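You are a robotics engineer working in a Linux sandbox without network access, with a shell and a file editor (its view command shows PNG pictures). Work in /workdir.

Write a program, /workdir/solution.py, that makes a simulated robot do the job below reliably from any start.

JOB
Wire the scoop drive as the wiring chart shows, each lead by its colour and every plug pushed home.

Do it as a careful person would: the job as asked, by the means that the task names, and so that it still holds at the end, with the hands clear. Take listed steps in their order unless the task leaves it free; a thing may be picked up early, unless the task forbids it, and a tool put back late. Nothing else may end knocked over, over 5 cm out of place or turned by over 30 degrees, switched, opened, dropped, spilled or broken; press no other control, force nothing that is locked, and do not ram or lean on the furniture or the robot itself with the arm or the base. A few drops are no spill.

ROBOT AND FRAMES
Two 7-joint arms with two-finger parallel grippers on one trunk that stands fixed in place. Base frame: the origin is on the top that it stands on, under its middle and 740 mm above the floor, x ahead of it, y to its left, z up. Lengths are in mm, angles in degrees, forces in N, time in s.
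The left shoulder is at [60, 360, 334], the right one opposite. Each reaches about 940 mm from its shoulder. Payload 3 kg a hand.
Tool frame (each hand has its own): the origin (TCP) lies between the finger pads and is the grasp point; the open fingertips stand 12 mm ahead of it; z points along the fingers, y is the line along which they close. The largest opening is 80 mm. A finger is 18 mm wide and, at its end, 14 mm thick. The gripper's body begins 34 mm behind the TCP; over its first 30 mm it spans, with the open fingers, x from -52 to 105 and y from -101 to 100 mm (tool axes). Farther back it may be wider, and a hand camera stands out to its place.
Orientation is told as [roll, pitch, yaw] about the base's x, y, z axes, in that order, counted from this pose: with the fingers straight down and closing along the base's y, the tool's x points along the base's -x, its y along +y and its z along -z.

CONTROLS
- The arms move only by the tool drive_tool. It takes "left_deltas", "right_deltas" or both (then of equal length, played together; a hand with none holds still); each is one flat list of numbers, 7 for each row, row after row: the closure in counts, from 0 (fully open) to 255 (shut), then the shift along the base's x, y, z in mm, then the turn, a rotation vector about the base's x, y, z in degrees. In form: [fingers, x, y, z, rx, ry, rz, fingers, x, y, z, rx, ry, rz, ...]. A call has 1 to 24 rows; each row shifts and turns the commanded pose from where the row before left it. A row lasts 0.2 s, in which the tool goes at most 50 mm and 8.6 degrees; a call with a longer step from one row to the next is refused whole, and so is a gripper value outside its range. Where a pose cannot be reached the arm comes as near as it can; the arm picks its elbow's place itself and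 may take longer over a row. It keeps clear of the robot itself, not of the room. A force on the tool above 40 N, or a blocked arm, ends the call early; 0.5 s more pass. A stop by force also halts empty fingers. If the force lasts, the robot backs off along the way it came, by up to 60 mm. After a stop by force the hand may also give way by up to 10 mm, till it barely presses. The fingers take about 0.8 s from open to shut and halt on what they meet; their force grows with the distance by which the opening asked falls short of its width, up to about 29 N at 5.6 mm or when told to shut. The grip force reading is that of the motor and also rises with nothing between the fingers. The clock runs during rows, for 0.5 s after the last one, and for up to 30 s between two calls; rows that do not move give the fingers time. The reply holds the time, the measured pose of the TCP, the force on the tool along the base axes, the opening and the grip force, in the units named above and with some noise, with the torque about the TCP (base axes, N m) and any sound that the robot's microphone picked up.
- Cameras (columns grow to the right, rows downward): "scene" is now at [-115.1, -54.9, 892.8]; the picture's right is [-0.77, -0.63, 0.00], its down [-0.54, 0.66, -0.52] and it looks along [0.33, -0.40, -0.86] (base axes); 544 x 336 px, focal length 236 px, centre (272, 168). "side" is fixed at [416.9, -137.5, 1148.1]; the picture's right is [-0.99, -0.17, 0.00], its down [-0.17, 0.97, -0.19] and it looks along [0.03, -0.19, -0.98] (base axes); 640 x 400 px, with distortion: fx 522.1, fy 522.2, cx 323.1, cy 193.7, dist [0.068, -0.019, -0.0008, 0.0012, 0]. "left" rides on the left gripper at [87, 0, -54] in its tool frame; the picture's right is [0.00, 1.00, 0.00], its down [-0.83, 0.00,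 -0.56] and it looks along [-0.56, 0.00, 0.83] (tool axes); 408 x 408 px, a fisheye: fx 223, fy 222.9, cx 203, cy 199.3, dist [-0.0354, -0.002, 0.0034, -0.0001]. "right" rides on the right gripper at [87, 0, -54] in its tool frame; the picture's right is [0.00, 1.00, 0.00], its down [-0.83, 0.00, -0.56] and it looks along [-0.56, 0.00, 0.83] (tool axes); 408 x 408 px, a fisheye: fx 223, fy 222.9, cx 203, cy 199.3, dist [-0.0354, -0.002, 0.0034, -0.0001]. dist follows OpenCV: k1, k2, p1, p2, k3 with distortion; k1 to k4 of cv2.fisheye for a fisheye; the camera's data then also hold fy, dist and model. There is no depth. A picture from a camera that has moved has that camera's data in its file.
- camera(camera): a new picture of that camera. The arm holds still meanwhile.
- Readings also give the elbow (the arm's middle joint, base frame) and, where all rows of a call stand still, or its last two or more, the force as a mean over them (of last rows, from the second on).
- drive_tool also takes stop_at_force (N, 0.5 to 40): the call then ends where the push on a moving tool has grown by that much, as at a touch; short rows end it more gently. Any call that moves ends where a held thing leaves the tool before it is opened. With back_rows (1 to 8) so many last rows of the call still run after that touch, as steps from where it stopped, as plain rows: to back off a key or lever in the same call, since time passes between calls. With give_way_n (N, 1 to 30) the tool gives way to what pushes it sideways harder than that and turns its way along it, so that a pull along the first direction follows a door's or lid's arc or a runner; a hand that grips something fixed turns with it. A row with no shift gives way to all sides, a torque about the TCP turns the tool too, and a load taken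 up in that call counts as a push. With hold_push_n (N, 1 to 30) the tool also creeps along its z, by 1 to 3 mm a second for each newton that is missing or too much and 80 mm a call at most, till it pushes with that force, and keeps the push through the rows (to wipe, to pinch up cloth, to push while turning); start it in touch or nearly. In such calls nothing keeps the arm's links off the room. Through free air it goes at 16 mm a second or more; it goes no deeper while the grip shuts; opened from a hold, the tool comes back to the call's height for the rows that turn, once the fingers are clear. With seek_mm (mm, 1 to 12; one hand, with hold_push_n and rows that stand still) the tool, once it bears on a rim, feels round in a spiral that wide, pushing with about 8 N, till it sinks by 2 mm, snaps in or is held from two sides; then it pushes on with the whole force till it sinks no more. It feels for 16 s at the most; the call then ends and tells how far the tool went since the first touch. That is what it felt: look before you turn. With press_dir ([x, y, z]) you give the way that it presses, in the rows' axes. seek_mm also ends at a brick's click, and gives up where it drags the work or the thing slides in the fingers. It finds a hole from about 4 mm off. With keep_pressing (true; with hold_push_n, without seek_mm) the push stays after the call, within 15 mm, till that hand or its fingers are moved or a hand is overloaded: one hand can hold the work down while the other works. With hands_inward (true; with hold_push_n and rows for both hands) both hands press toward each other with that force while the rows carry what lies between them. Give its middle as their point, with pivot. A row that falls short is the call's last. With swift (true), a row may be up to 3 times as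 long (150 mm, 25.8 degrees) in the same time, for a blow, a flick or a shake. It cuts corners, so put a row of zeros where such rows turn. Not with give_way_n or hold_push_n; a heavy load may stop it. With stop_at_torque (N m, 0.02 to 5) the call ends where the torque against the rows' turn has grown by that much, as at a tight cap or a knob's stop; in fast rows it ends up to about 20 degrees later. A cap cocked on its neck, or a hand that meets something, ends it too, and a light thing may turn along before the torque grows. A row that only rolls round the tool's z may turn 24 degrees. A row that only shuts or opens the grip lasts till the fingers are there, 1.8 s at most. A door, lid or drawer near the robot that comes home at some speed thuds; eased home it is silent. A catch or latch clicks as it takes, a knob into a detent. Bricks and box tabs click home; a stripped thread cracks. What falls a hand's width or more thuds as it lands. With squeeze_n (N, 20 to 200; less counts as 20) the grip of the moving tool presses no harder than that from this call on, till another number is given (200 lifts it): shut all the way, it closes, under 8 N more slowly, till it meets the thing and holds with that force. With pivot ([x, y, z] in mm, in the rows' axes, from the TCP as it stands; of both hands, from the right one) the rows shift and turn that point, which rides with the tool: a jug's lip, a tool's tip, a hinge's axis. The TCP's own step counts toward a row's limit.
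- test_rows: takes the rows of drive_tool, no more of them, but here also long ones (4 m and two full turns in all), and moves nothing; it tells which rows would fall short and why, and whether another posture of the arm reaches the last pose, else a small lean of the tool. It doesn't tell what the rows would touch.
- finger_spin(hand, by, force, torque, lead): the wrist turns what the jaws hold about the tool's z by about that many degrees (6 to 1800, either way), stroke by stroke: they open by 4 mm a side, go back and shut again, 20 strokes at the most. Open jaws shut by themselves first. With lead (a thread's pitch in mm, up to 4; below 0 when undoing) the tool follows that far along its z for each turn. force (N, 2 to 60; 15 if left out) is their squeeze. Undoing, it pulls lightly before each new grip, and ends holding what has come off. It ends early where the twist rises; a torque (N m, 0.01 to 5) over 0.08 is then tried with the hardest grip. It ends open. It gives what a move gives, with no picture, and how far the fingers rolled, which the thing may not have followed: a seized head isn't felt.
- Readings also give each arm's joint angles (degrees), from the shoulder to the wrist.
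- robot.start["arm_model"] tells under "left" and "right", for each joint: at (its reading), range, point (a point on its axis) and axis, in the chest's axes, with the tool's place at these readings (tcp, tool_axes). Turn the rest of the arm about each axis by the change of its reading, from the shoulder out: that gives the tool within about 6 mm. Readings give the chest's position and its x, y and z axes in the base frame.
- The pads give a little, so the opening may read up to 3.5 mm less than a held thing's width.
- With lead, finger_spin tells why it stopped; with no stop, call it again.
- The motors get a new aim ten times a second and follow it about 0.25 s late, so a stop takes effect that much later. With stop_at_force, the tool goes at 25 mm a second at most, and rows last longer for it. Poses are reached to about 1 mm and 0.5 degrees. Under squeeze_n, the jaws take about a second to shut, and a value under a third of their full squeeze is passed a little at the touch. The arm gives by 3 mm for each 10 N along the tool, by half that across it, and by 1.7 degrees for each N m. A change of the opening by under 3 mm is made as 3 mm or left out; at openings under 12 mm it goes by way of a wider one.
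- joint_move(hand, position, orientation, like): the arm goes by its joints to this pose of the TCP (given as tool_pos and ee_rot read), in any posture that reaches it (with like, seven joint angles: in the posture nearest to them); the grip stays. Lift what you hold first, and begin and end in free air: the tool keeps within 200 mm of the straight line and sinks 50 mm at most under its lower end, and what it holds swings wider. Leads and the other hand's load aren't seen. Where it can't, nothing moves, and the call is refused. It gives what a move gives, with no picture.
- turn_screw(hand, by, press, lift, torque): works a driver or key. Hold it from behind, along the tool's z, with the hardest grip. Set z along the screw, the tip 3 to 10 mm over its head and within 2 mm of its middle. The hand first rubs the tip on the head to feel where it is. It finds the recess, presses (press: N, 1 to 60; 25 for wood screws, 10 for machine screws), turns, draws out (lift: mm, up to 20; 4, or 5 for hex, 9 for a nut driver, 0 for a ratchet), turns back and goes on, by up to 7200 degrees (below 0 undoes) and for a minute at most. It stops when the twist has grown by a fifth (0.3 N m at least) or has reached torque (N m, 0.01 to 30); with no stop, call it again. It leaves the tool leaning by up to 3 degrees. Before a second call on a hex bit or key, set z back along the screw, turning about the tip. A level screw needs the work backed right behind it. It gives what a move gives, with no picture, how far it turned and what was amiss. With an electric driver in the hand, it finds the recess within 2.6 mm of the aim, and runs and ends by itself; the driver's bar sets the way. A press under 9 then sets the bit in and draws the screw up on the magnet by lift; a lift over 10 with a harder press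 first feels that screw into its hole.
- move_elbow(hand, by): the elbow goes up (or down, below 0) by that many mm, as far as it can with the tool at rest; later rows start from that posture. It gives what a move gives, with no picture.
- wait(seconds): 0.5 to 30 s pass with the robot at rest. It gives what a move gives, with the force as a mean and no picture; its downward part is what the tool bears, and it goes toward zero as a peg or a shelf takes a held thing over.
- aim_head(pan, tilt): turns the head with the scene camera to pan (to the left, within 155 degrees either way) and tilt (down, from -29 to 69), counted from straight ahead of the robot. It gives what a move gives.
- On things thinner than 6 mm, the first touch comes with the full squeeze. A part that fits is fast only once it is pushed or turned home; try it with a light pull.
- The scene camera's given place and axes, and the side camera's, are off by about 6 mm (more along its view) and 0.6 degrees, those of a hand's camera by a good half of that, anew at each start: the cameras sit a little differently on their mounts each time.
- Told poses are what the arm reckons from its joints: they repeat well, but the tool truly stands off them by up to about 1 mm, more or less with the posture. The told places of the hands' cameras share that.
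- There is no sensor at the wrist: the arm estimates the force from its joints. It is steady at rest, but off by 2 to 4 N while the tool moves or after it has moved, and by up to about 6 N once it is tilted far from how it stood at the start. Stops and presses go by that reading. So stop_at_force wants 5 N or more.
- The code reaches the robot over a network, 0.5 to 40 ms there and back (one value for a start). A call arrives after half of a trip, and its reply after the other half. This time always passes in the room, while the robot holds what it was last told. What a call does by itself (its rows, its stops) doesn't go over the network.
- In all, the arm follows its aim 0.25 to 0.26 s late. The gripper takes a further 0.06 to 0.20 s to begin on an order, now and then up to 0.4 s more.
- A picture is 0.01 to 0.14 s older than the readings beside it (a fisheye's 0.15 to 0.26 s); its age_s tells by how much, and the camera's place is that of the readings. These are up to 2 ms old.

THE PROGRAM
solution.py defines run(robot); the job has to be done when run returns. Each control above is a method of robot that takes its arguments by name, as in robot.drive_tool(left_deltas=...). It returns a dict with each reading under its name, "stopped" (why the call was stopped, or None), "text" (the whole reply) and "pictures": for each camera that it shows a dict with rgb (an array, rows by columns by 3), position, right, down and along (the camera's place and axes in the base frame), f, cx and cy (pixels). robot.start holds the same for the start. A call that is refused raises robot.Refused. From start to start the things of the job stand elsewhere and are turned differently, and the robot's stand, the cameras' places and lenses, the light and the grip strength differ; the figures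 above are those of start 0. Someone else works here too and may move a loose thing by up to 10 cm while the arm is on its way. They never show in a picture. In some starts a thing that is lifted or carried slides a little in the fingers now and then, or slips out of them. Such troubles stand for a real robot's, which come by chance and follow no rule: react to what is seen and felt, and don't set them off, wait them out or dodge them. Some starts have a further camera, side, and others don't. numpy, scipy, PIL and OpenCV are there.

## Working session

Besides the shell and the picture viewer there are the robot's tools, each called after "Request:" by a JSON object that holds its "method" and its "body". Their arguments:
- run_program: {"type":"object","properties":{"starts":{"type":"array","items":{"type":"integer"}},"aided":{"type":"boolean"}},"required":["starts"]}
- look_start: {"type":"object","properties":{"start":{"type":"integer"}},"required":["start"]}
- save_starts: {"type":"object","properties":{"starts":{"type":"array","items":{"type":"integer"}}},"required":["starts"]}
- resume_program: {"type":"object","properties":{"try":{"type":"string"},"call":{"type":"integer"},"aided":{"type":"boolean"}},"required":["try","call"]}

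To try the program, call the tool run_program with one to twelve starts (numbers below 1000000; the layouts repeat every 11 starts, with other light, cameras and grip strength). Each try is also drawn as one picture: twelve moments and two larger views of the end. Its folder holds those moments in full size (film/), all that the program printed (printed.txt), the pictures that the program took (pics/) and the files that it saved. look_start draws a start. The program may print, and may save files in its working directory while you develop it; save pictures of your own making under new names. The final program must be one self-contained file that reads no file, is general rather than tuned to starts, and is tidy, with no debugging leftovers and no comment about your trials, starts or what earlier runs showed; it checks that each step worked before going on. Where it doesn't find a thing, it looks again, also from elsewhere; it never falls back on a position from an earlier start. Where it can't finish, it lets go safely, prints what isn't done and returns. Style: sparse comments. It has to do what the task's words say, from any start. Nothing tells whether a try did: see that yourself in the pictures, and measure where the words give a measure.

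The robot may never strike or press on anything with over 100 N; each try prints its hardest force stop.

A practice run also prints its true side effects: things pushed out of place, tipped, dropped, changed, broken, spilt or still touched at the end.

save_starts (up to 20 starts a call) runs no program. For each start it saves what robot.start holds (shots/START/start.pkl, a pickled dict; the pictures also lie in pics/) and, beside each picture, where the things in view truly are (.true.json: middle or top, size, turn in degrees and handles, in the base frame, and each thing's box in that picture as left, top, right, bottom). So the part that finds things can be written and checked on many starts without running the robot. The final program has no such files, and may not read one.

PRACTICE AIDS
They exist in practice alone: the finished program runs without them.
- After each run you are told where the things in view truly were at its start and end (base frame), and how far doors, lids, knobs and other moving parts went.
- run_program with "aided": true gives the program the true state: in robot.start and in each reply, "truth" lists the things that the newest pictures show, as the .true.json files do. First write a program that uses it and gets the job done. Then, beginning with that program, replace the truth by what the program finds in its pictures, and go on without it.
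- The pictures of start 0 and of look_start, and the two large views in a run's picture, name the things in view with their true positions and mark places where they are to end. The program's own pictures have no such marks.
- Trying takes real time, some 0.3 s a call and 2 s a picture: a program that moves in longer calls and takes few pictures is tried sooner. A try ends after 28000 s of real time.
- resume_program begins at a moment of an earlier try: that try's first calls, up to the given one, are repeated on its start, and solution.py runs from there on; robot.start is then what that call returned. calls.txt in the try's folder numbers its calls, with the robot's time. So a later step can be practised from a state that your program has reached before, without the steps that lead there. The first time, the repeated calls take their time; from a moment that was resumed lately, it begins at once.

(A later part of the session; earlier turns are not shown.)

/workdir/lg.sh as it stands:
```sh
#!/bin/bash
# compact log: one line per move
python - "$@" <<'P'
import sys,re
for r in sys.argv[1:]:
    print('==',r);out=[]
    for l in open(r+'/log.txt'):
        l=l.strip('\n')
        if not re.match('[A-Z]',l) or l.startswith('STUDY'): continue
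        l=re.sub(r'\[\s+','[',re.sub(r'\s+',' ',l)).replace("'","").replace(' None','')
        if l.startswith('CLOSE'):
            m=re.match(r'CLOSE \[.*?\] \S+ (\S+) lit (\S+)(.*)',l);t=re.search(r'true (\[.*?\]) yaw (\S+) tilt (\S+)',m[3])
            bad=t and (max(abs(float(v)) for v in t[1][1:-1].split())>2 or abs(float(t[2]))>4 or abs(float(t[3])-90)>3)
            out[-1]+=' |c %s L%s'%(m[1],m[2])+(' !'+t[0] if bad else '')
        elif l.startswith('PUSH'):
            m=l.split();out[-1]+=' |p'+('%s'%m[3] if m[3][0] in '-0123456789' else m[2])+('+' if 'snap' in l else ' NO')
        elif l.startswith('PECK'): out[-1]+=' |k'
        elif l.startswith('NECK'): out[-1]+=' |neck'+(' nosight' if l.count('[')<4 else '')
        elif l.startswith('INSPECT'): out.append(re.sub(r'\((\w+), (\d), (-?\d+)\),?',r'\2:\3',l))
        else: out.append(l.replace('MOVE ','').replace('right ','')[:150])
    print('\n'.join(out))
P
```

```bash
cd /workdir && grep -B8 "SETBACK" runs/040_start127/log.txt | grep -v "^   \|^look" | cut -c1-250; echo; grep -B24 -A14 "SETBACK" runs/040_start130/log.txt | grep -v "^   \|^look" | sed "s/'press_dir': \[[^]]*\],\?//"| cut -c1-250; ./lg.sh runs/040_start130 | grep orange; echo;  grep -B12 -A26 "RESEAT" runs/040_start134/log.txt | grep -v "^   \|^look" | sed "s/'press_dir': \[[^]]*\],\?//"| cut -c1-200
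```

```text
MOVE rake orange (450,29,15) None s416 via (451,120,0) v-35 None
right 7 {} [ 450.8 -167.3   41.9] [0.2, -26.0, 90.0] 10.1 [-0.4, 0.4, -0.4] [  18.   20.    8.  144.   77.   21. -139.] None t=311 
right 1 {'stop_at_force': 12} [ 450.7 -166.5   19.5] [0.0, -25.9, 90.1] 9.8 [-0.5, 3.9, 6.4] [  17.   24.    9.  142.   82.   20. -145.] None t=313 
right 10 {} [ 450.9 -210.4   15.8] [0.2, -20.1, 89.8] 10.1 [-1.1, -0.4, 0.9] [  17.   24.    6.  144.   75.   17. -140.] stopped in row 7 (right hand): the force on the tool passed its limit at 40 N (the readings are from after the stop); the command
SETBACK stopped in row 7 (right hand): the force on the tool passed its limit at 40 N (the readings are from after the stop); the commanded pose is now the measured one [ 450.9 -210.4   15.8] 10.1 [  17.   24.    6.  144.   75.   17. -140.]

right 18 {} [ 526.5 -375.9  110.6] [0.0, -12.4, -16.7] 31.0 [0.1, 0.1, 2.6] [  8.  10. -11. 151. -10.   7.  24.] None t=283 
CLOSE [1.1 1.5 0. ] 1 0.77 lit 15.6 
right 2 {} [ 526.3 -375.3   39.8] [0.0, -11.8, -16.2] 21.1 [1.3, -0.3, 0.6] [  6.  23.  -9. 148.  -9.  -2.  24.] None t=284 
right 1 {'stop_at_force': 12} [ 526.6 -374.9   18.4] [0.0, -11.8, -16.2] 21.1 [0.5, -0.3, 1.4] [  6.  28.  -8. 147.  -8.  -5.  24.] None t=285 
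right 5 {} [ 526.5 -374.9   18.4] [0.0, -11.8, -16.2] 12.2 [0.4, -0.3, 1.3] [  6.  28.  -8. 147.  -8.  -5.  24.] None t=287 
right 7 {'hold_push_n': 21.0, } [ 527.7 -374.6   17.9] [0.0, -11.9, -16.2] 12.2 [-5.7, -0.4, 20.7] [  6.  28.  -8. 146.  -8.  -6.  24.] None t=289 
LEVEL 0.5 0.2
right 2 {} [ 526.3 -374.3   40.1] [0.1, -12.0, -16.1] 12.2 [0.8, -1.4, 0.6] [  7.  23.  -9. 148.  -8.  -3.  24.] None t=290 
right 3 {} [ 526.3 -376.5   75. ] [0.1, -12.2, -16.6] 12.2 [-0.2, 0.7, 1.5] [  7.  17. -10. 150.  -8.   2.  23.] None t=291 
test [ 416.  -163.8   45.2] every row is in reach
right 13 {} [ 415.9 -247.    75.8] [-0.2, -11.8, 89.9] 12.2 [-1.9, 2.2, 2.6] [-59.  20.  61. 160. -34.  11. -56.] None t=294 
right 7 {} [ 415.4 -193.    43.4] [0.1, -13.3, 90.1] 12.2 [0.5, -0.5, 0.9] [-31.  25.  40. 156. -39.   4. -46.] None t=296 
angles (0.0, 1.5)
right 2 {} [ 416.3 -179.2   44.5] [-0.1, -13.8, 89.7] 12.2 [1.9, -0.7, 0.1] [-28.  25.  39. 155. -38.   4. -44.] None t=297 
right 10 {'hold_push_n': 26.0,  'seek_mm': 4} [ 414.  -161.4   43.7] [0.0, -13.6, 89.7] 12.2 [1.0, -7.5, -1.8] [-24.  26.  38. 154. -38.   3. -41.] None t=315 the right tool went since the first touch: [-2.7, 0.0, -0.3]
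PUSH 26.0 4 -5.7 t=315 the right tool went since the first touch: [-2.7, 0.0, -0.3]
right 4 {} [ 413.6 -178.3   44.3] [0.0, -13.6, 89.7] 12.2 [1.5, 0.7, 2.8] [-28.  25.  39. 155. -38.   4. -43.] None t=317 
right 1 {} [ 414.2 -181.9   44.2] [0.0, -13.6, 89.7] 12.2 [0.5, 0.9, 3.1] [-29.  25.  39. 155. -39.   4. -44.] None t=318 
right 1 {} [ 416.3 -179.9   43.9] [0.0, -13.6, 90.2] 12.2 [-0.5, 0.3, 2.2] [-29.  26.  40. 155. -39.   4. -44.] None t=318 
right 10 {'hold_push_n': 26.0,  'seek_mm': 8} [ 416.8 -161.3   49.7] [0.0, -13.4, 90.1] 12.2 [-3.8, -8.5, 1.9] [-27.  25.  41. 154. -38.   5. -42.] None t=337 the right tool went since the first touch: [0.6, 0.0, 6.1]
PUSH 26.0 8 -5.7 t=337 the right tool went since the first touch: [0.6, 0.0, 6.1]
right 4 {} [ 418.3 -179.1   49.6] [0.0, -13.4, 90.0] 12.2 [-0.9, 1.3, 1.7] [-31.  25.  42. 155. -38.   5. -45.] None t=338 
right 1 {} [ 417.8 -180.6   50.8] [0.0, -13.4, 90.1] 12.2 [0.6, 1.6, 1.7] [-32.  25.  43. 155. -38.   5. -45.] None t=339 
SETBACK the plug did not click home [ 417.8 -180.6   50.8] 12.2 [-32.  25.  43. 155. -38.   5. -45.]
right 3 {} [ 417.4 -195.8   50.5] [0.0, -13.4, 90.1] 12.2 [-1.4, 0.4, 1.3] [-35.  25.  44. 156. -38.   6. -47.] None t=340 
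right 2 {} [ 416.9 -196.5  109.3] [-0.1, -13.8, 90.1] 12.2 [0.7, 1.2, -0.4] [-67.  21.  78. 159. -29.  15. -53.] None t=341 
right 16 {} [ 513.7 -340.3   34.7] [-0.1, -11.8, -13.8] 12.2 [-0.9, 0.4, 0.2] [ 13.  24. -11. 150. -13.  -4.  30.] None t=345 
right 1 {'stop_at_force': 10} [ 512.  -341.2   19.1] [-0.2, -11.8, -13.8] 12.2 [0.2, -1.2, 1.3] [ 13.  27. -11. 149. -13.  -6.  30.] None t=346 
right 3 {} [ 512.2 -341.2   19.3] [-0.2, -11.8, -14.3] 21.1 [-0.4, -1.2, 2.2] [ 13.  26. -12. 149. -13.  -6.  30.] None t=347 
right 3 {} [ 512.4 -341.7  110.9] [-0.1, -12.0, -14.2] 21.1 [2.1, 1.6, 0.4] [ 13.   8. -12. 153. -13.   7.  29.] None t=348 
right 18 {} [ 739.5 -320.7  239.8] [5.3, 9.7, 90.7] 0.0 [-2.3, 0.0, 1.7] [ -2.  32.  10.  86. -15.  70. -78.] None t=352 
right 9 {} [ 430.1 -320.1  240.1] [10.0, 10.2, 91.9] 0.0 [0.5, -0.7, 1.9] [ -2. -17.  12. 150.  -6.  58. -78.] None t=355 
relocate orange (433,112,-8) s416 via (816,180,-9) v-18 |c 0.76 L0.4
insert orange (510,127,169) s319 via (324,240,169) v29 -> (537,181,-7) |c 0.74 L3.8
insert orange (529,227,-17) s416 via (529,227,-17) v10 |c 0.77 L15.6
insert orange (505,195,-1) s416 via (505,195,-1) v40 |c 0.76 L0.5

  seen red 1.9 0.67 False
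  seen red 1.9 0.33 False
  seen orange 6.0 0.41 False
  seen orange 1.5 0.54 False
  seen black 1.5 0.35 False
  seen black 1.5 0.70 False
  seen green 1.5 0.40 False
  seen green 1.5 0.55 False
  seen blue 1.5 0.53 False
  seen blue 1.1 0.50 False
INSPECT False [('red', 1, 0), ('red', 1, 0), ('ora', 1, 5), ('ora', 1, 0), ('bla', 1, 0), ('bla', 1, 0), ('gre', 1, 0), ('gre', 1, 0), ('blu', 1, 0), ('blu', 1, 0)]
RESEAT orange 318.0 4.500000000000012
test [ 318.1 -220.    42.3] every row is in reach
right 13 {} [ 318.5 -219.8   62.5] [0.1, -11.8, 89.8] 26.8 [-0.1, -0.3, 0.4] [  15.    4.   23.  167.   79.    8. -130.] None t=693 
right 1 {'stop_at_force': 12} [ 318.7 -220.2   42.9] [0.1, -11.7, 89.7] 26.8 [0.8, 0.1, -0.1] [  14.   11.   24.  163.   91.    5. -143.] None t=694 
right 5 {} [ 318.3 -220.3   42.7] [0.1, -11.8, 90.2] 12.4 [0.5, 0.0, -0.2] [  14.   11.   24.  163.   91.    5. -144.] None t=696 
right 10 {'hold_push_n': 28.0, } [ 317.8 -219.6   42.4] [0.1, -11.1, 89.7] 12.4 [1.8, -26.2, 0.5] [  15.   11.   24.  163.   91.    4. -142.] None t=699 
PUSH 28.0 None 4.2 t=699 
right 1 {} [ 317.8 -219.7   42.2] [0.2, -11.7, 89.7] 12.4 [1.1, -10.2, -0.4] [  14.   11.   24.  163.   91.    5. -143.] None t=699 
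right 2 {} [ 318.2 -222.8   42. ] [0.3, -12.2, 90.0] 12.4 [0.7, 9.6, 0.4] [  14.   11.   24.  163.   92.    6. -144.] None t=700 
right 2 {} [ 317.9 -232.7   42.8] [0.1, -11.5, 89.6] 12.4 [1.0, -0.2, -0.2] [  13.   10.   23.  164.   91.    5. -145.] None t=701 heard: pop
right 1 {} [ 317.3 -229.7   41.8] [0.1, -11.5, 89.6] 12.4 [1.8, 0.5, 1.5] [  14.   11.   23.  163.   92.    5. -145.] None t=702 
right 1 {} [ 318.  -228.7   42.6] [-0.2, -11.8, 90.2] 12.4 [-0.8, -0.7, 1.1] [  14.   11.   23.  163.   93.    5. -146.] None t=703 
right 10 {'hold_push_n': 26.0,  'seek_mm': 4} [ 318.  -219.5   43. ] [-0.2, -10.1, 89.7] 12.4 [-0.7, -1.7, -0.6] [  15.   11.   24.  163.   90.    3. -140.] stopped in row 10 (right hand): it sank and
PUSH 26.0 4 4.3 t=707 the right tool went since the first touch: [-0.2, 7.2, 0.6] | heard: snap | stopped in row 10 (right han
right 3 {} [ 318.  -219.6   43. ] [-0.2, -10.1, 89.7] 21.4 [0.3, -0.1, -0.6] [  15.   11.   24.  163.   90.    3. -140.] None t=708 
right 1 {} [ 317.6 -229.4   72.4] [-0.1, -10.1, 89.6] 21.4 [0.4, 0.5, -0.1] [  15.    0.   22.  170.   69.    8. -120.] None t=709 
right 1 {} [ 317.8 -229.5  110.4] [-0.2, -10.1, 89.7] 21.4 [1.1, 0.7, -1.0] [  -7.  -15.   44.  174.   60.   22. -110.] None t=710 
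right 5 {} [ 379.9 -259.   110.3] [20.0, -4.4, 88.3] 80.0 [0.0, -1.0, 0.5] [-29.   0.  43. 155.  13.  43. -86.] None t=711 
right 5 {} [ 459.9 -259.9  109.9] [0.0, -5.3, 90.2] 80.0 [-0.2, 0.1, 0.4] [-28.   5.  40. 155.   5.  20. -83.] None t=713 
right 6 {} [ 620.1 -258.7  109.3] [0.0, -4.9, 89.7] 80.0 [-0.4, 0.1, -0.4] [-21.  27.  30. 124. -15.  33. -71.] None t=715 
right 6 {} [ 780.2 -260.4  110.5] [0.1, -5.1, 90.2] 80.0 [0.2, -0.6, -0.8] [-12.  50.  25.  82. -17.  52. -75.] None t=717 
  seen red 1.5 0.67 False
  seen red 1.5 0.31 False
```

```bash
cd /workdir; cat build.sh; wc -l src/*.py; cat src/_dbg.py; cat src/a_cam.py
```

```text
#!/bin/bash
# usage: build.sh [extra]  -> solution.py with debug hooks
cd /workdir
cat src/[a-z]_*.py src/_dbg.py $1 > solution.py
python -m py_compile solution.py
   23 src/_dbg.py
  186 src/a_cam.py
  176 src/b_row.py
  200 src/c_plug.py
  111 src/d_arm.py
  371 src/e_plan.py
  523 src/f_job.py
 1590 total
import pickle, sys, re
np.set_printoptions(precision=1, suppress=True, linewidth=250)
_LOG = []
_DATA = []
def LOG(*a):
    if not _LOG: _LOG.append(open("log.txt", "w"))
    print(*a, file=_LOG[0], flush=True)
def notes(reply):
    return "t=%.0f " % reply.get("clock", -1) + " | ".join(l for l in reply["text"].split("\n") if not l.startswith(("chest", "head ", "clock", "left_", "right_")) and "allow" not in l)
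def SAVE(arm, view, reply):
    view.truth = reply.get("truth", [])
    view.n = len(_DATA)
    _DATA.append(1)
    with open("data.pkl", "ab") as f:
        pickle.dump(dict(hand=arm.name, pic=reply["pictures"][arm.name], pos=arm.pose.pos, axes=arm.pose.axes, opening=arm.opening, mount=arm.mount.copy(), truth=view.truth), f)
    LOG("look", view.n)
def TRUTH(view, plug):
    T = [t for t in view.truth if t["name"] == plug.colour + " plug"]
    if not T: return ""
    t = min(T, key=lambda t: np.linalg.norm(np.array(t["centre"]) - plug.pos))
    yaw = t["yaw"] + 90
    p = np.array(t["centre"]) + heading(yaw) * (12 - PLUG_SIZES[plug.colour][2]) / 2
    return "true %s yaw %.0f tilt %s %s" % (plug.pose.inverse().place(p), wrap(yaw - plug.yaw), t["tilt"], t["foot_top_z"])
"""Wire the scoop drive: find the sockets, read the chart, plug in both ends of every lead."""
import re
from collections import Counter
from dataclasses import dataclass
from itertools import combinations, product

import cv2
import numpy as np
from scipy import ndimage
from scipy.optimize import least_squares
from scipy.spatial.transform import Rotation
from scipy.special import expit

UP = np.array([0.0, 0.0, 1.0])
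TOOL_DOWN = np.diag([-1.0, 1.0, -1.0])
DEBUG = {}


def turn(axes, angles):
    return Rotation.from_euler(axes, angles, degrees=True).as_matrix()


def heading(yaw):
    return np.stack([np.cos(np.radians(yaw)), np.sin(np.radians(yaw)), np.zeros(np.shape(yaw))], -1)


def bearing(vector):
    return np.degrees(np.arctan2(vector[..., 1], vector[..., 0]))


def span(vector):
    """Length as seen from above."""
    return np.hypot(vector[..., 0], vector[..., 1])


def wrap(angle, middle=0.0):
    return (angle - middle + 180.0) % 360.0 - 180.0 + middle


def frame(yaw, pitch=0.0, roll=0.0):
    """Axes ahead, left and up of a thing that points along yaw, nose raised by pitch."""
    return turn("z", yaw) @ turn("x", roll) @ turn("y", -pitch)


def box(xs, ys, zs):
    return np.array([[x, y, z] for x in xs for y in ys for z in zs], float)


def sample(image, uv, border=cv2.BORDER_REPLICATE):
    uv = np.asarray(uv, np.float32)
    return cv2.remap(image, uv[..., 0], uv[..., 1], cv2.INTER_LINEAR, borderMode=border)


def blur(image, sigma):
    return cv2.GaussianBlur(image, (0, 0), sigma)


@dataclass
class Pose:
    pos: np.ndarray
    axes: np.ndarray

    def __matmul__(self, other):
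        return Pose(self.pos + self.axes @ other.pos, self.axes @ other.axes)

    def inverse(self):
        return Pose(-self.axes.T @ self.pos, self.axes.T)

    def place(self, points):
        return self.pos + np.asarray(points, float) @ self.axes.T

    def shifted(self, by):
        return Pose(self.pos + by, self.axes)

    def at_height(self, z):
        return self.shifted((z - self.pos[2]) * UP)


def tool(pos, yaw, lean=0.0, roll=0.0):
    """Fingers down, the camera trailing the given bearing, the wrist leaning back from it."""
    return Pose(np.array(pos, float), frame(yaw, lean, roll) @ TOOL_DOWN)


# ---------------------------------------------------------------- hand cameras

PAD_HALF_WIDTH, PAD_TIP, PAD_ROOT, PAD_THICKNESS = 8.75, 9.8, -3.0, 9.35


class View:
    """A fisheye picture of a hand camera; mount is its offset and twist in the tool frame."""

    def __init__(self, picture, tcp, axes, opening, mount):
        self.rgb = picture["rgb"].astype(np.float32)
        self.tcp, self.axes, self.opening, self.mount = np.array(tcp), axes, opening, mount
        self.told_place = np.array(picture["position"], float)
        self.told_axes = np.array([picture["right"], picture["down"], picture["along"]]).T
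        self.focal = np.array([picture["f"], picture.get("fy", picture["f"])])
        self.centre = np.array([picture["cx"], picture["cy"]])
        self.dist = np.array(picture["dist"], float)

    @property
    def place(self):
        return self.told_place + self.axes @ self.mount[:3]

    def project(self, points):
        twist = Rotation.from_rotvec(self.axes @ self.mount[3:], degrees=True).as_matrix()
        q = (np.asarray(points, float) - self.place) @ (twist @ self.told_axes)
        r = np.hypot(q[..., 0], q[..., 1]) + 1e-9
        angle = np.minimum(np.arctan2(r, q[..., 2]), 1.6)
        bent = angle * np.polyval(np.r_[self.dist[::-1], 1.0], angle * angle)
        return q[..., :2] * (bent / r)[..., None] * self.focal + self.centre

    def project_tool(self, points):
        return self.project(self.tcp + np.asarray(points, float) @ self.axes.T)

    def shows(self, point):
        return sample(self.free(), self.project([[point]]), cv2.BORDER_CONSTANT)[0, 0] > 0.5

    def free(self, margin=2):
        """Pixels that show the room, not the lens rim, the hand or its fingers."""
        mask = np.zeros(self.rgb.shape[:2], np.uint8)
        cv2.circle(mask, tuple(np.round(self.centre).astype(int)), int(1.03 * self.focal[0]), 1, -1)
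        rim = self.project_tool([[19.0, y, -33.0] for y in np.linspace(-110, 110, 23)])
        parts = [np.vstack([rim, [[rim[-1, 0], 1000], [rim[0, 0], 1000]]])]
        for side in (-1, 1):
            inner = self.opening / 2
            pad = box((-9, 9), (side * inner, side * (inner + 13)), (PAD_ROOT - 2, PAD_TIP))
            neck = np.vstack([box((-10, 10), (side * (inner + 6), side * (inner + 13)), (-1,)),
                              box((-11, 11), (side * (inner + 12), side * (inner + 27)), (-22, -36))])
            parts += [cv2.convexHull(self.project_tool(p).astype(np.float32))[:, 0] for p in (pad, neck)]
        for part in parts:
            cv2.fillPoly(mask, [np.round(part * 8).astype(np.int32)], 0, shift=3)
        return cv2.erode(mask, np.ones((2 * margin + 1,) * 2, np.uint8)).astype(np.float32)


def pad_edges(opening):
    """Points on the pads' tip and back edges, each with a neighbour on its bright side."""
    points, outside = [], []
    for side in (-1, 1):
        for t in np.linspace(0.25, 0.75, 5):
            points.append([PAD_HALF_WIDTH, side * (opening / 2 + t * PAD_THICKNESS), PAD_TIP])
            outside.append([0, 0, 0.5])
            points.append([PAD_HALF_WIDTH, side * (opening / 2 + PAD_THICKNESS),
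                           PAD_ROOT + t * (PAD_TIP - PAD_ROOT)])
            outside.append([0, side * 0.5, 0])
    return np.array(points), np.array(points) + outside


def find_pad_edges(views):
    """Measure the pads' edges; gives a function for their misfit under the present mount."""
    mount = views[0].mount
    seen = [(v, np.log(blur(v.rgb.mean(2), 0.6) + 8), *pad_edges(v.opening)) for v in views]
    grid = box(*[np.arange(-11.25, 11.3, 0.75)] * 3)[:, None]
    contrast = sum((sample(grey, v.project_tool(2 * out - on - grid))
                    - sample(grey, v.project_tool(3 * on - 2 * out - grid))).clip(-0.6, 0.6).sum(1)
                   for v, grey, on, out in seen)
    mount[:3] += grid[np.argmax(contrast), 0]
    steps = np.linspace(-3.5, 3.5, 29)
    edges = []
    for view, _, on, out in seen:
        uv = view.project_tool(on)
        normal = view.project_tool(out) - uv
        normal /= np.linalg.norm(normal, axis=1, keepdims=True)
        profile = sample(blur(view.rgb.mean(2), 0.7), uv[:, None] + steps[:, None] * normal[:, None])
        rise = np.gradient(profile, axis=1)
        weight = (rise - 0.5 * rise.max(1, keepdims=True)).clip(0) + 1e-9
        shift = (weight * steps).sum(1) / weight.sum(1)
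        edges.append((view, on, uv + shift[:, None] * normal, normal))
    return lambda: np.concatenate([((v.project_tool(on) - uv) * n).sum(1) for v, on, uv, n in edges])


def mount_prior(mount):
    return mount / np.array([4.0, 4.0, 4.0, 0.3, 0.3, 0.3])


def calibrate(views):
    """Set the camera's mount so that it sees the finger pads where they are."""
    mount = views[0].mount
    pad_misfit = find_pad_edges(views)

    def misfit(guess):
        mount[:] = guess
        return np.r_[pad_misfit() / 0.4, mount_prior(guess)]

    mount[:] = least_squares(misfit, mount.copy(), loss="soft_l1").x
    return pad_misfit
```

```bash
cd /workdir; cat src/b_row.py src/c_plug.py
```

```text
# ---------------------------------------------------------------- colours

HUES = {"red": (-25, 8), "orange": (9, 42), "green": (105, 175), "blue": (200, 245)}
COLOURS = (*HUES, "black")


def ramp(value, low, high):
    return np.clip((value - low) / (high - low), 0.0, 1.0)


def tints(ratio):
    """How strongly each pixel shows each lead's colour, given its ratio to the ground's colour."""
    hue = wrap(cv2.cvtColor(blur(ratio.astype(np.float32), 1.1), cv2.COLOR_RGB2HSV)[..., 0], 120.0)
    darkest, brightest = ratio.min(2), ratio.max(2)
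    purity = (brightest - darkest) / np.maximum(1 - darkest, 0.2)
    strength = ramp(darkest, 0.75, 0.42) * ramp(purity, 0.12, 0.28)
    found = {name: strength * ramp(hue, low - 4, low + 2) * ramp(hue, high + 4, high - 2)
             for name, (low, high) in HUES.items()}
    found["black"] = ramp(brightest, 0.72, 0.4) * (1 - sum(found.values())).clip(0)
    return {name: tint.astype(np.float32) for name, tint in found.items()}


# ---------------------------------------------------------------- modules and chart

@dataclass
class Row:
    """The modules' front face: y at x = 500, the bearing into them, the depth of table before them."""
    y: float
    yaw: float = 90.0
    depth: float = 0.0

    @property
    def inward(self):
        return heading(self.yaw)

    def point(self, x, gap=0.0, z=0.0):
        x, gap, z = (np.asarray(v, float)[..., None] for v in (x, gap, z))
        return [500.0, self.y, 0.0] + (x - 500.0) * heading(self.yaw - 90) - gap * self.inward + z * UP

    def gap(self, points):
        return (self.point(500.0) - points) @ self.inward


def face_picture(view, row, xs, zs):
    """The front faces seen square on, and where they are in view."""
    uv = view.project(row.point(xs[None], 0.0, zs[:, None]))
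    return sample(view.rgb.mean(2), uv), sample(view.free(), uv, cv2.BORDER_CONSTANT)


def find_row(views):
    """The upright plane on which the views agree best."""
    xs, zs = np.arange(60.0, 960.0, 2.5), np.arange(10.0, 66.0, 2.5)

    def agreement(row):
        details = []
        for view in views:
            grey, free = face_picture(view, row, xs, zs)
            detail = np.log((grey + 8) / (cv2.blur(grey, (11, 1)) + 8))
            details.append(detail / np.sqrt(blur(detail * detail, 4) + 1e-3) * free)
        return sum((a * b).sum() for a, b in combinations(details, 2))

    rough = max((Row(y) for y in np.arange(-280.0, -60.0, 4.0)), key=agreement)
    return max((Row(rough.y + dy, 90.0 + yaw) for dy in range(-8, 9, 2) for yaw in range(-4, 5)), key=agreement)


def table_depth(views, row):
    """How far from the face the table ends: the sharpest lasting change of shade and hue."""
    gaps = np.arange(150.0, 460.0, 1.5)
    steps = []
    for view in views:
        uv = view.project(row.point(view.place[0] + np.arange(-150.0, 150.0, 3.0)[None], gaps[:, None]))
        shade = ndimage.median_filter(np.log(sample(view.rgb, uv) + 8), (21, 1, 1))
        free = sample(view.free(6), uv, cv2.BORDER_CONSTANT)
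        steps.append(((shade[6:] - shade[:-6]) * (free[6:] * free[:-6])[..., None]))
    change = np.median(np.hstack(steps), axis=1)
    step = np.abs(change.mean(1)) + 3.0 * np.ptp(change, axis=1)
    DEBUG.update(step=step, gaps=gaps[3:-3])
    return gaps[3 + np.argmax(ndimage.gaussian_filter1d(step, 1.5))] if step.max() > 0.06 else gaps[-1]


def socket_match(view, row, xs, zs):
    """Likeness of each spot of the faces to a plate with a round, twin, flat or square hole."""
    pitch = xs[1] - xs[0]
    x, z = np.abs(np.meshgrid(np.arange(-15, 15.1, pitch), np.arange(-12, 12.1, pitch)))
    holes = (3.5 - np.hypot(x, z), 2.8 - np.hypot(x - 4.7, z),
             np.minimum(6.8 - x, 3.0 - z), np.minimum(6.8 - x, 4.9 - z))
    casing = expit(np.maximum(x - 12.0, z - 10.0) / 0.7)
    templates = [-(expit(hole / 0.7) + shade * casing) for hole in holes for shade in (0.05, 0.4, 0.9)]
    grey, free = face_picture(view, row, xs, zs)
    match = np.max([cv2.matchTemplate(grey, t.astype(np.float32), cv2.TM_CCOEFF_NORMED) for t in templates], 0)
    return np.pad(match, [(n // 2, n // 2) for n in x.shape]), cv2.erode(free, np.ones(x.shape))


def sight_socket(view, row, x, z, bare=0.9):
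    """Where on the faces the view shows the socket that is expected near (x, z), or None."""
    steps = np.arange(-22.0, 22.1, 1 / 3)
    match, free = socket_match(view, row, x + steps, z + steps)
    i, j = np.unravel_index(np.argmax(match), match.shape)
    if match[i, j] < 0.75 or free[i, j] < bare:
        return None
    return row.point(x + steps[j], 0.0, z + steps[i])


def find_sockets(views, row, pad_misfit):
    """Adjust the row and the camera's mount to all sightings; gives the sockets in their order."""
    xs, zs = np.arange(40.0, 980.0), np.arange(4.0, 62.0)
    matches = []
    for view in views:
        match, free = socket_match(view, row, xs, zs)
        matches.append(ndimage.maximum_filter(match * free * (np.linalg.norm(row.point(xs) - view.place, axis=1) < 360), 5))
    response = blur(np.max(matches, 0).clip(0) ** 2, 1.0)
    line = int(np.argmax((response ** 2).sum(1)))
    along = response[line]
    peaks = np.flatnonzero(along == ndimage.maximum_filter1d(along, 61))
    peaks = np.sort(peaks[np.argsort(-along[peaks])[:2 * len(COLOURS)]])
    DEBUG.update(along=along, peaks=peaks)
    if len(peaks) < 2 * len(COLOURS) or along[peaks].min() < 0.4:
        return None
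    mount = views[0].mount
    state = np.r_[mount, row.y, row.yaw, zs[line], xs[peaks]]

    def sockets(guess):
        mount[:], row.y, row.yaw = guess[:6], guess[6], guess[7]
        return row.point(guess[9:], 0.0, guess[8])

    def misfit(guess):
        places = sockets(guess)
        errors = [view.project(places[k]) - uv for view, k, uv in sightings]
        return np.r_[np.ravel(errors) / 0.6, pad_misfit() / 0.6, mount_prior(mount)]

    for _ in range(2):
        sightings = [(view, k, sight_socket(view, row, x, state[8])) for view in views
                     for k, x in enumerate(state[9:]) if np.linalg.norm(row.point(x) - view.place) < 360]
        sightings = [(view, k, view.project(spot)) for view, k, spot in sightings if spot is not None]
        if len({k for _, k, _ in sightings}) < len(peaks):
            return None
        state = least_squares(misfit, state, loss="soft_l1").x
        places = sockets(state)
    DEBUG.update(err=misfit(state)[:2 * len(sightings)] * 0.6)
    return places


def ink_colour(absorbed):
    """The lead colour of a printed line, from the shares of red, green and blue that it takes."""
    ratio = 1 - 0.7 * absorbed / absorbed.max()
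    hue, saturation, _ = cv2.cvtColor(ratio.astype(np.float32)[None, None], cv2.COLOR_RGB2HSV)[0, 0]
    if saturation < 0.24:
        return "black"
    return min(HUES, key=lambda name: max(HUES[name][0] - wrap(hue, 120.0), wrap(hue, 120.0) - HUES[name][1]))


def read_chart(view, row):
    """Each colour's two terminals, counted from the left, read along the row of stems."""
    xs, heights = np.arange(200.0, 820.0), np.arange(290.0, 90.0, -1.0)
    terminals = 2 * len(COLOURS)
    readings = Counter()
    for skew in (0.0, 0.02, -0.02):
        zs = heights[:, None] + skew * (xs - 500.0)
        chart = cv2.blur(sample(view.rgb, view.project(row.point(xs[None], -100.0 - 0.25 * zs, zs))), (3, 3))
        paper = cv2.morphologyEx(chart, cv2.MORPH_CLOSE, np.ones((1, 21)))
        for line in 1 - chart / (paper + 1e-3):
            spans = [s for s, in ndimage.find_objects(ndimage.label(line.max(1) > 0.25)[0])]
            spans = [s for s in spans if 3 <= s.stop - s.start <= 14]
            for first in range(len(spans) - terminals + 1):
                stems = spans[first:first + terminals]
                spacing = np.diff([s.start + s.stop for s in stems])
                if spacing.max() < 2.2 * spacing.min():
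                    order = tuple(ink_colour(line[max(s.start - 3, 0):s.stop + 3].sum(0)) for s in stems)
                    readings[order] += all(order.count(name) == 2 for name in COLOURS)
    DEBUG.update(votes=+readings, n=len(readings))
    for order, votes in readings.most_common(1):
        if votes >= 6:
            return {name: [k for k in range(terminals) if order[k] == name] for name in COLOURS}
    return None


# ---------------------------------------------------------------- plugs

# Width and height of a plug's body and the length of its nose.
PLUG_SIZES = {"red": (13, 13, 10), "orange": (13, 13, 10), "green": (17, 11, 9),
              "blue": (16, 14, 13), "black": (19, 12, 12)}
BODY_HALF = 13.0
# Weights of red, green and blue in the contrast of a plug with what is round it.
CONTRASTS = {"red": (0.5, -0.6, -0.5), "orange": (0.7, -0.2, -0.9), "green": (-0.9, 0.7, -0.3),
             "blue": (-0.8, -0.2, 0.6), "black": (-0.5, -0.5, -0.4)}
ON_TABLE = np.array([[1, 0, 0, 0, 0, 0], [0, 1, 0, 0, 0, 0], [0, 0, 0, 0, 0, 2.5]])
IN_SOCKET = np.array([[1, 0, 0, 0, 0, 0], [0, 0.3, 0, 0, 0, 0]])


@dataclass
class Plug:
    colour: str
    pose: Pose
    score: float = 0.0

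    @property
    def pos(self):
        return self.pose.pos

    @property
    def yaw(self):
        return bearing(self.pose.axes[:, 0])


def lying(colour, pos, yaw):
    return Pose(np.array([pos[0], pos[1], PLUG_SIZES[colour][1] / 2]), frame(yaw))


def outline(view, colour, pose):
    """Points of the plug that lie on its outline in the view, and the outward normals there."""
    half = np.array([BODY_HALF, *np.array(PLUG_SIZES[colour][:2]) / 2])
    corners = np.vstack([box((-1, 1), (-1, 1), (-1, 1)) * (half - 0.9 * (1 - axis)) for axis in np.eye(3)])
    uv = view.project(pose.place(corners))
    order = cv2.convexHull(uv.astype(np.float32), returnPoints=False)[:, 0]
    points, normals = [], []
    for a, b in zip(order, np.roll(order, -1)):
        edge = uv[b] - uv[a]
        length = np.linalg.norm(edge)
        count = int(length * np.linalg.norm(pose.pos - view.place) / view.focal[0] / 1.5)
        for share in (np.arange(count) + 0.5) / max(count, 1):
            points.append(corners[a] + share * (corners[b] - corners[a]))
            normals.append([edge[1] / length, -edge[0] / length])
    across = np.cross([1.0, 0.0, 0.0], pose.inverse().place(view.place))
    across /= np.linalg.norm(across)
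    for back, radius in zip(np.linspace(15.0, 27.0, 9), np.linspace(3.8, 2.4, 9)):
        for side in (across, -across):
            point = side * radius - [back, 0.0, 0.0]
            on, out = view.project(pose.place([point, point + side]))
            if cv2.pointPolygonTest(uv[order].astype(np.float32), tuple(on), True) < -1.0:
                points.append(point)
                normals.append((out - on) / np.linalg.norm(out - on))
    return np.array(points), np.array(normals)


def fit_plug(views, colour, pose, freedoms=ON_TABLE, steps=(1.5, 0.6, 0.25)):
    """Move the plug, within the given twists, till its outline shows the most contrast."""
    pictures = []
    for view in views:
        rgb, free = blur(view.rgb, 0.6), view.free(1)
        others = tints(rgb / np.median(rgb[free > 0], 0))
        own = 1 - sum(others[name] for name in HUES if name != colour).clip(0, 1)
        pictures.append((view, rgb + 6.0, free, own))
    for step in steps:
        twists = step * np.array(list(product(range(-4, 5), repeat=len(freedoms))), float) @ freedoms
        turns = Rotation.from_rotvec(twists[:, 3:], degrees=True).as_matrix()
        total, count = 0.0, 0.0
        for view, rgb, free, own in pictures:
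            points, normals = outline(view, colour, pose)
            uv = view.project(pose.place(points @ turns.transpose(0, 2, 1) + twists[:, None, :3]))
            reach = normals * max(1.0, step * view.focal[0] / np.linalg.norm(pose.pos - view.place))
            inside, outside = sample(rgb, uv - reach), sample(rgb, uv + reach)
            contrast = (2 * (inside - outside) / (inside + outside)) @ np.array(CONTRASTS[colour])
            seen = sample(free, uv[None, len(uv) // 2], cv2.BORDER_CONSTANT)
            total = total + (np.tanh(contrast / 0.45) * sample(own, uv - 2 * reach) * seen).sum(1)
            count += seen.sum()
        best = np.argmax(total)
        pose = pose @ Pose(twists[best, :3], turns[best])
    return Plug(colour, pose, total[best] / max(count, 25.0))


def ground_ratio(rgb, weight, reach):
    """Each pixel over the colour of the plain ground near it; reach is in pixels."""
    small_rgb, small_weight = (cv2.resize(a, None, fx=0.25, fy=0.25, interpolation=cv2.INTER_AREA)
                               for a in (rgb + 1, weight))
    ground = np.median(small_rgb[small_weight >= 0.5 * small_weight.max()], 0)
    for least in (0.45, 0.7, 0.85):
        ratio = small_rgb / ground
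        plain = small_weight * ramp(ratio.mean(2), least - 0.1, least) * (np.ptp(ratio, axis=2) < 0.2) + 1e-5
        ground = blur(plain[..., None] * small_rgb, reach / 4) / blur(plain, reach / 4)[..., None]
    return rgb / cv2.resize(ground, rgb.shape[1::-1])


def fit_cable(view, colour, pose):
    """The pose moved sideways and turned till it lies on the cable; from above it, height does not matter."""
    tint = tints(ground_ratio(view.rgb, view.free(), 30))[colour] * view.free()
    stencil = box(np.arange(-14.0, 15.0, 4.0), (0, -1.5, 1.5, -6, 6), [0])
    poses = [pose @ Pose(np.array([0.0, aside, 0.0]), frame(bend))
             for aside in np.arange(-16.0, 17.0) for bend in np.arange(-24.0, 25.0, 6.0)]
    shades = sample(tint, view.project([p.place(stencil) for p in poses]))
    scores = shades @ np.tile([0.4, 0.3, 0.3, -0.5, -0.5], 8) / 8
    return Plug(colour, poses[np.argmax(scores)], scores.max())


class Plan:
    """Map of the leads' colours on the table in front of the modules."""
    PITCH, WEST, HEIGHT = 1.5, -70.0, 5.0

    def __init__(self, views, row):
        self.views, self.row = views, row
        xs, gaps = np.arange(self.WEST, 1050.0, self.PITCH), np.arange(0.0, row.depth, self.PITCH)
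        self.points = row.point(xs[None], gaps[:, None], self.HEIGHT)
        layers, weights = [], []
        for view in views:
            uv = view.project(self.points)
            ranges = np.linalg.norm(self.points - view.place, axis=2)
            free = sample(view.free(), uv, cv2.BORDER_CONSTANT) * (gaps > 3)[:, None]
            free *= ranges < min(4.0 * view.place[2], 560.0)
            found = tints(ground_ratio(sample(view.rgb, uv), free, 22))
            layers.append(np.array([found[name] for name in COLOURS]))
            weights.append(free * (560.0 / ranges) ** 8)
        total = np.sum(weights, 0)
        self.seen = (total > 0.5).astype(np.float32)
        mixed = sum(layer * weight for layer, weight in zip(layers, weights)) / (total + 1e-3)
        self.tint = dict(zip(COLOURS, mixed.astype(np.float32)))
        bodies = {name: ramp(blur(tint, 3.0 / self.PITCH), 0.7, 0.9) * (gaps > 14.0)[:, None]
                  for name, tint in self.tint.items()}
        self.obstacles = {name: sum(bodies.values()) - bodies[name] for name in COLOURS}
        self.litter = {name: blur(sum(self.tint.values()) - self.tint[name] + 2.0 * self.obstacles[name], 11.0 / self.PITCH)
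                       for name in COLOURS}

    def read(self, layer, points):
        """Values of a layer at points of the table."""
        along = (points - self.row.point(self.WEST)) @ heading(self.row.yaw - 90)
        uv = np.stack([along, self.row.gap(points)], -1) / self.PITCH
        return ndimage.map_coordinates(layer, uv.reshape(-1, 2).T[::-1], order=1).reshape(along.shape)

    def best_outline(self, colour, centre):
        """The pose near the centre at which a body, bare on three sides, trails a cable."""
        half = PLUG_SIZES[colour][0] / 2
        parts = ((box(np.linspace(-10, 10, 5), np.linspace(2 - half, half - 2, 4), [0]), 1.0),
                 (box(np.linspace(-12, 12, 5), (-half - 5, half + 5), [0]), -0.7),
                 (box((20, 25), (-4, 0, 4), [0]), -0.5),
                 (box((-18, -22, -26, -30), [0], [0]), 0.4),
                 (box((-22, -27), (-9, 9), [0]), -0.3))
        yaws = np.arange(0.0, 360.0, 10.0)
        spots = centre + box(*[np.arange(-8.0, 8.1, 2.0)] * 2, [0])
        axes = np.array([frame(yaw).T for yaw in yaws])
        score = sum(weight * self.read(self.tint[colour], spots[:, None, None] + points @ axes).mean(2)
                    for points, weight in parts)
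        i, j = np.unravel_index(np.argmax(score), score.shape)
        return Plug(colour, lying(colour, spots[i], yaws[j]), score[i, j])

    def cable(self, plug, back):
        """How plainly the plug's cable shows that far behind it, and the bearing from there to the plug."""
        bends = np.arange(-36.0, 37.0, 2.0)
        tint = self.read(self.tint[plug.colour], plug.pos - back * heading(plug.yaw + bends))
        return tint.max(), plug.yaw + bends[np.argmax(tint - 0.002 * np.abs(bends))]

    def tail(self, plug):
        return np.mean([self.cable(plug, back)[0] for back in (24.0, 32.0, 40.0, 48.0)])

    def lies_over(self, colour, plug):
        """Whether the lead of that colour lies across the plug or the first stretch of its cable."""
        line = lying(plug.colour, plug.pos, self.cable(plug, 45.0)[1])
        points = line.place(box(np.arange(-56.0, 11.0, 2.0), (-12, -3, 0, 3, 12), [0])).reshape(-1, 5, 3)
        over, own = self.read(self.tint[colour], points), self.read(self.tint[plug.colour], points)
        return over.max(0).min() > 0.5 and (over[:, 2] - own[:, 1:4].max(1)).max() > 0.2

    def strands(self, colour):
        """Points at which the lead's bare cable shows plainly, and its bearing there."""
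        tint, yaws = self.tint[colour], np.arange(0.0, 180.0, 10.0)
        points = self.points[blur(tint, 1.0) > 0.5][::3]
        stencil = box(np.arange(-15.0, 16.0, 5.0), (0, -7, 7), [0]) @ np.array([frame(yaw).T for yaw in yaws])
        score = self.read(tint, points[:, None, None] + stencil) @ np.tile([1.0, -1.0, -1.0], 7) / 7
        plain = score.max(1) > 0.6
        return points[plain], yaws[score.argmax(1)[plain]]

    def plugs(self, colour, most=2):
        """The loose plugs of one colour, the surest first."""
        tint = self.tint[colour]
        blob = blur(tint, 4.0 / self.PITCH) - blur(tint, 14.0 / self.PITCH)
        peaks = np.argwhere((blob == ndimage.maximum_filter(blob, 13)) & (blob > 0.3))
        peaks = sorted(map(tuple, peaks), key=lambda peak: -blob[peak])[:8]
        found = []
        for rough in sorted((self.best_outline(colour, self.points[p]) for p in peaks), key=lambda p: -p.score):
            views = [v for v in self.views if v.shows(rough.pos)]
            if rough.score < 0.8 or not views or any(np.linalg.norm(rough.pos - p.pos) < 14 for p in found):
                continue
            view = min(views, key=lambda v: np.linalg.norm(v.place - rough.pos))
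            plug = max((fit_plug([view], colour, lying(colour, rough.pos, rough.yaw + flip), steps=(1.3, 0.4))
                        for flip in (0, 180)), key=lambda p: p.score + 0.6 * self.tail(p))
            if plug.score > 0.5:
                found.append(Plug(colour, plug.pose, plug.score + rough.score))
        return sorted(found, key=lambda p: -p.score)[:most]
```

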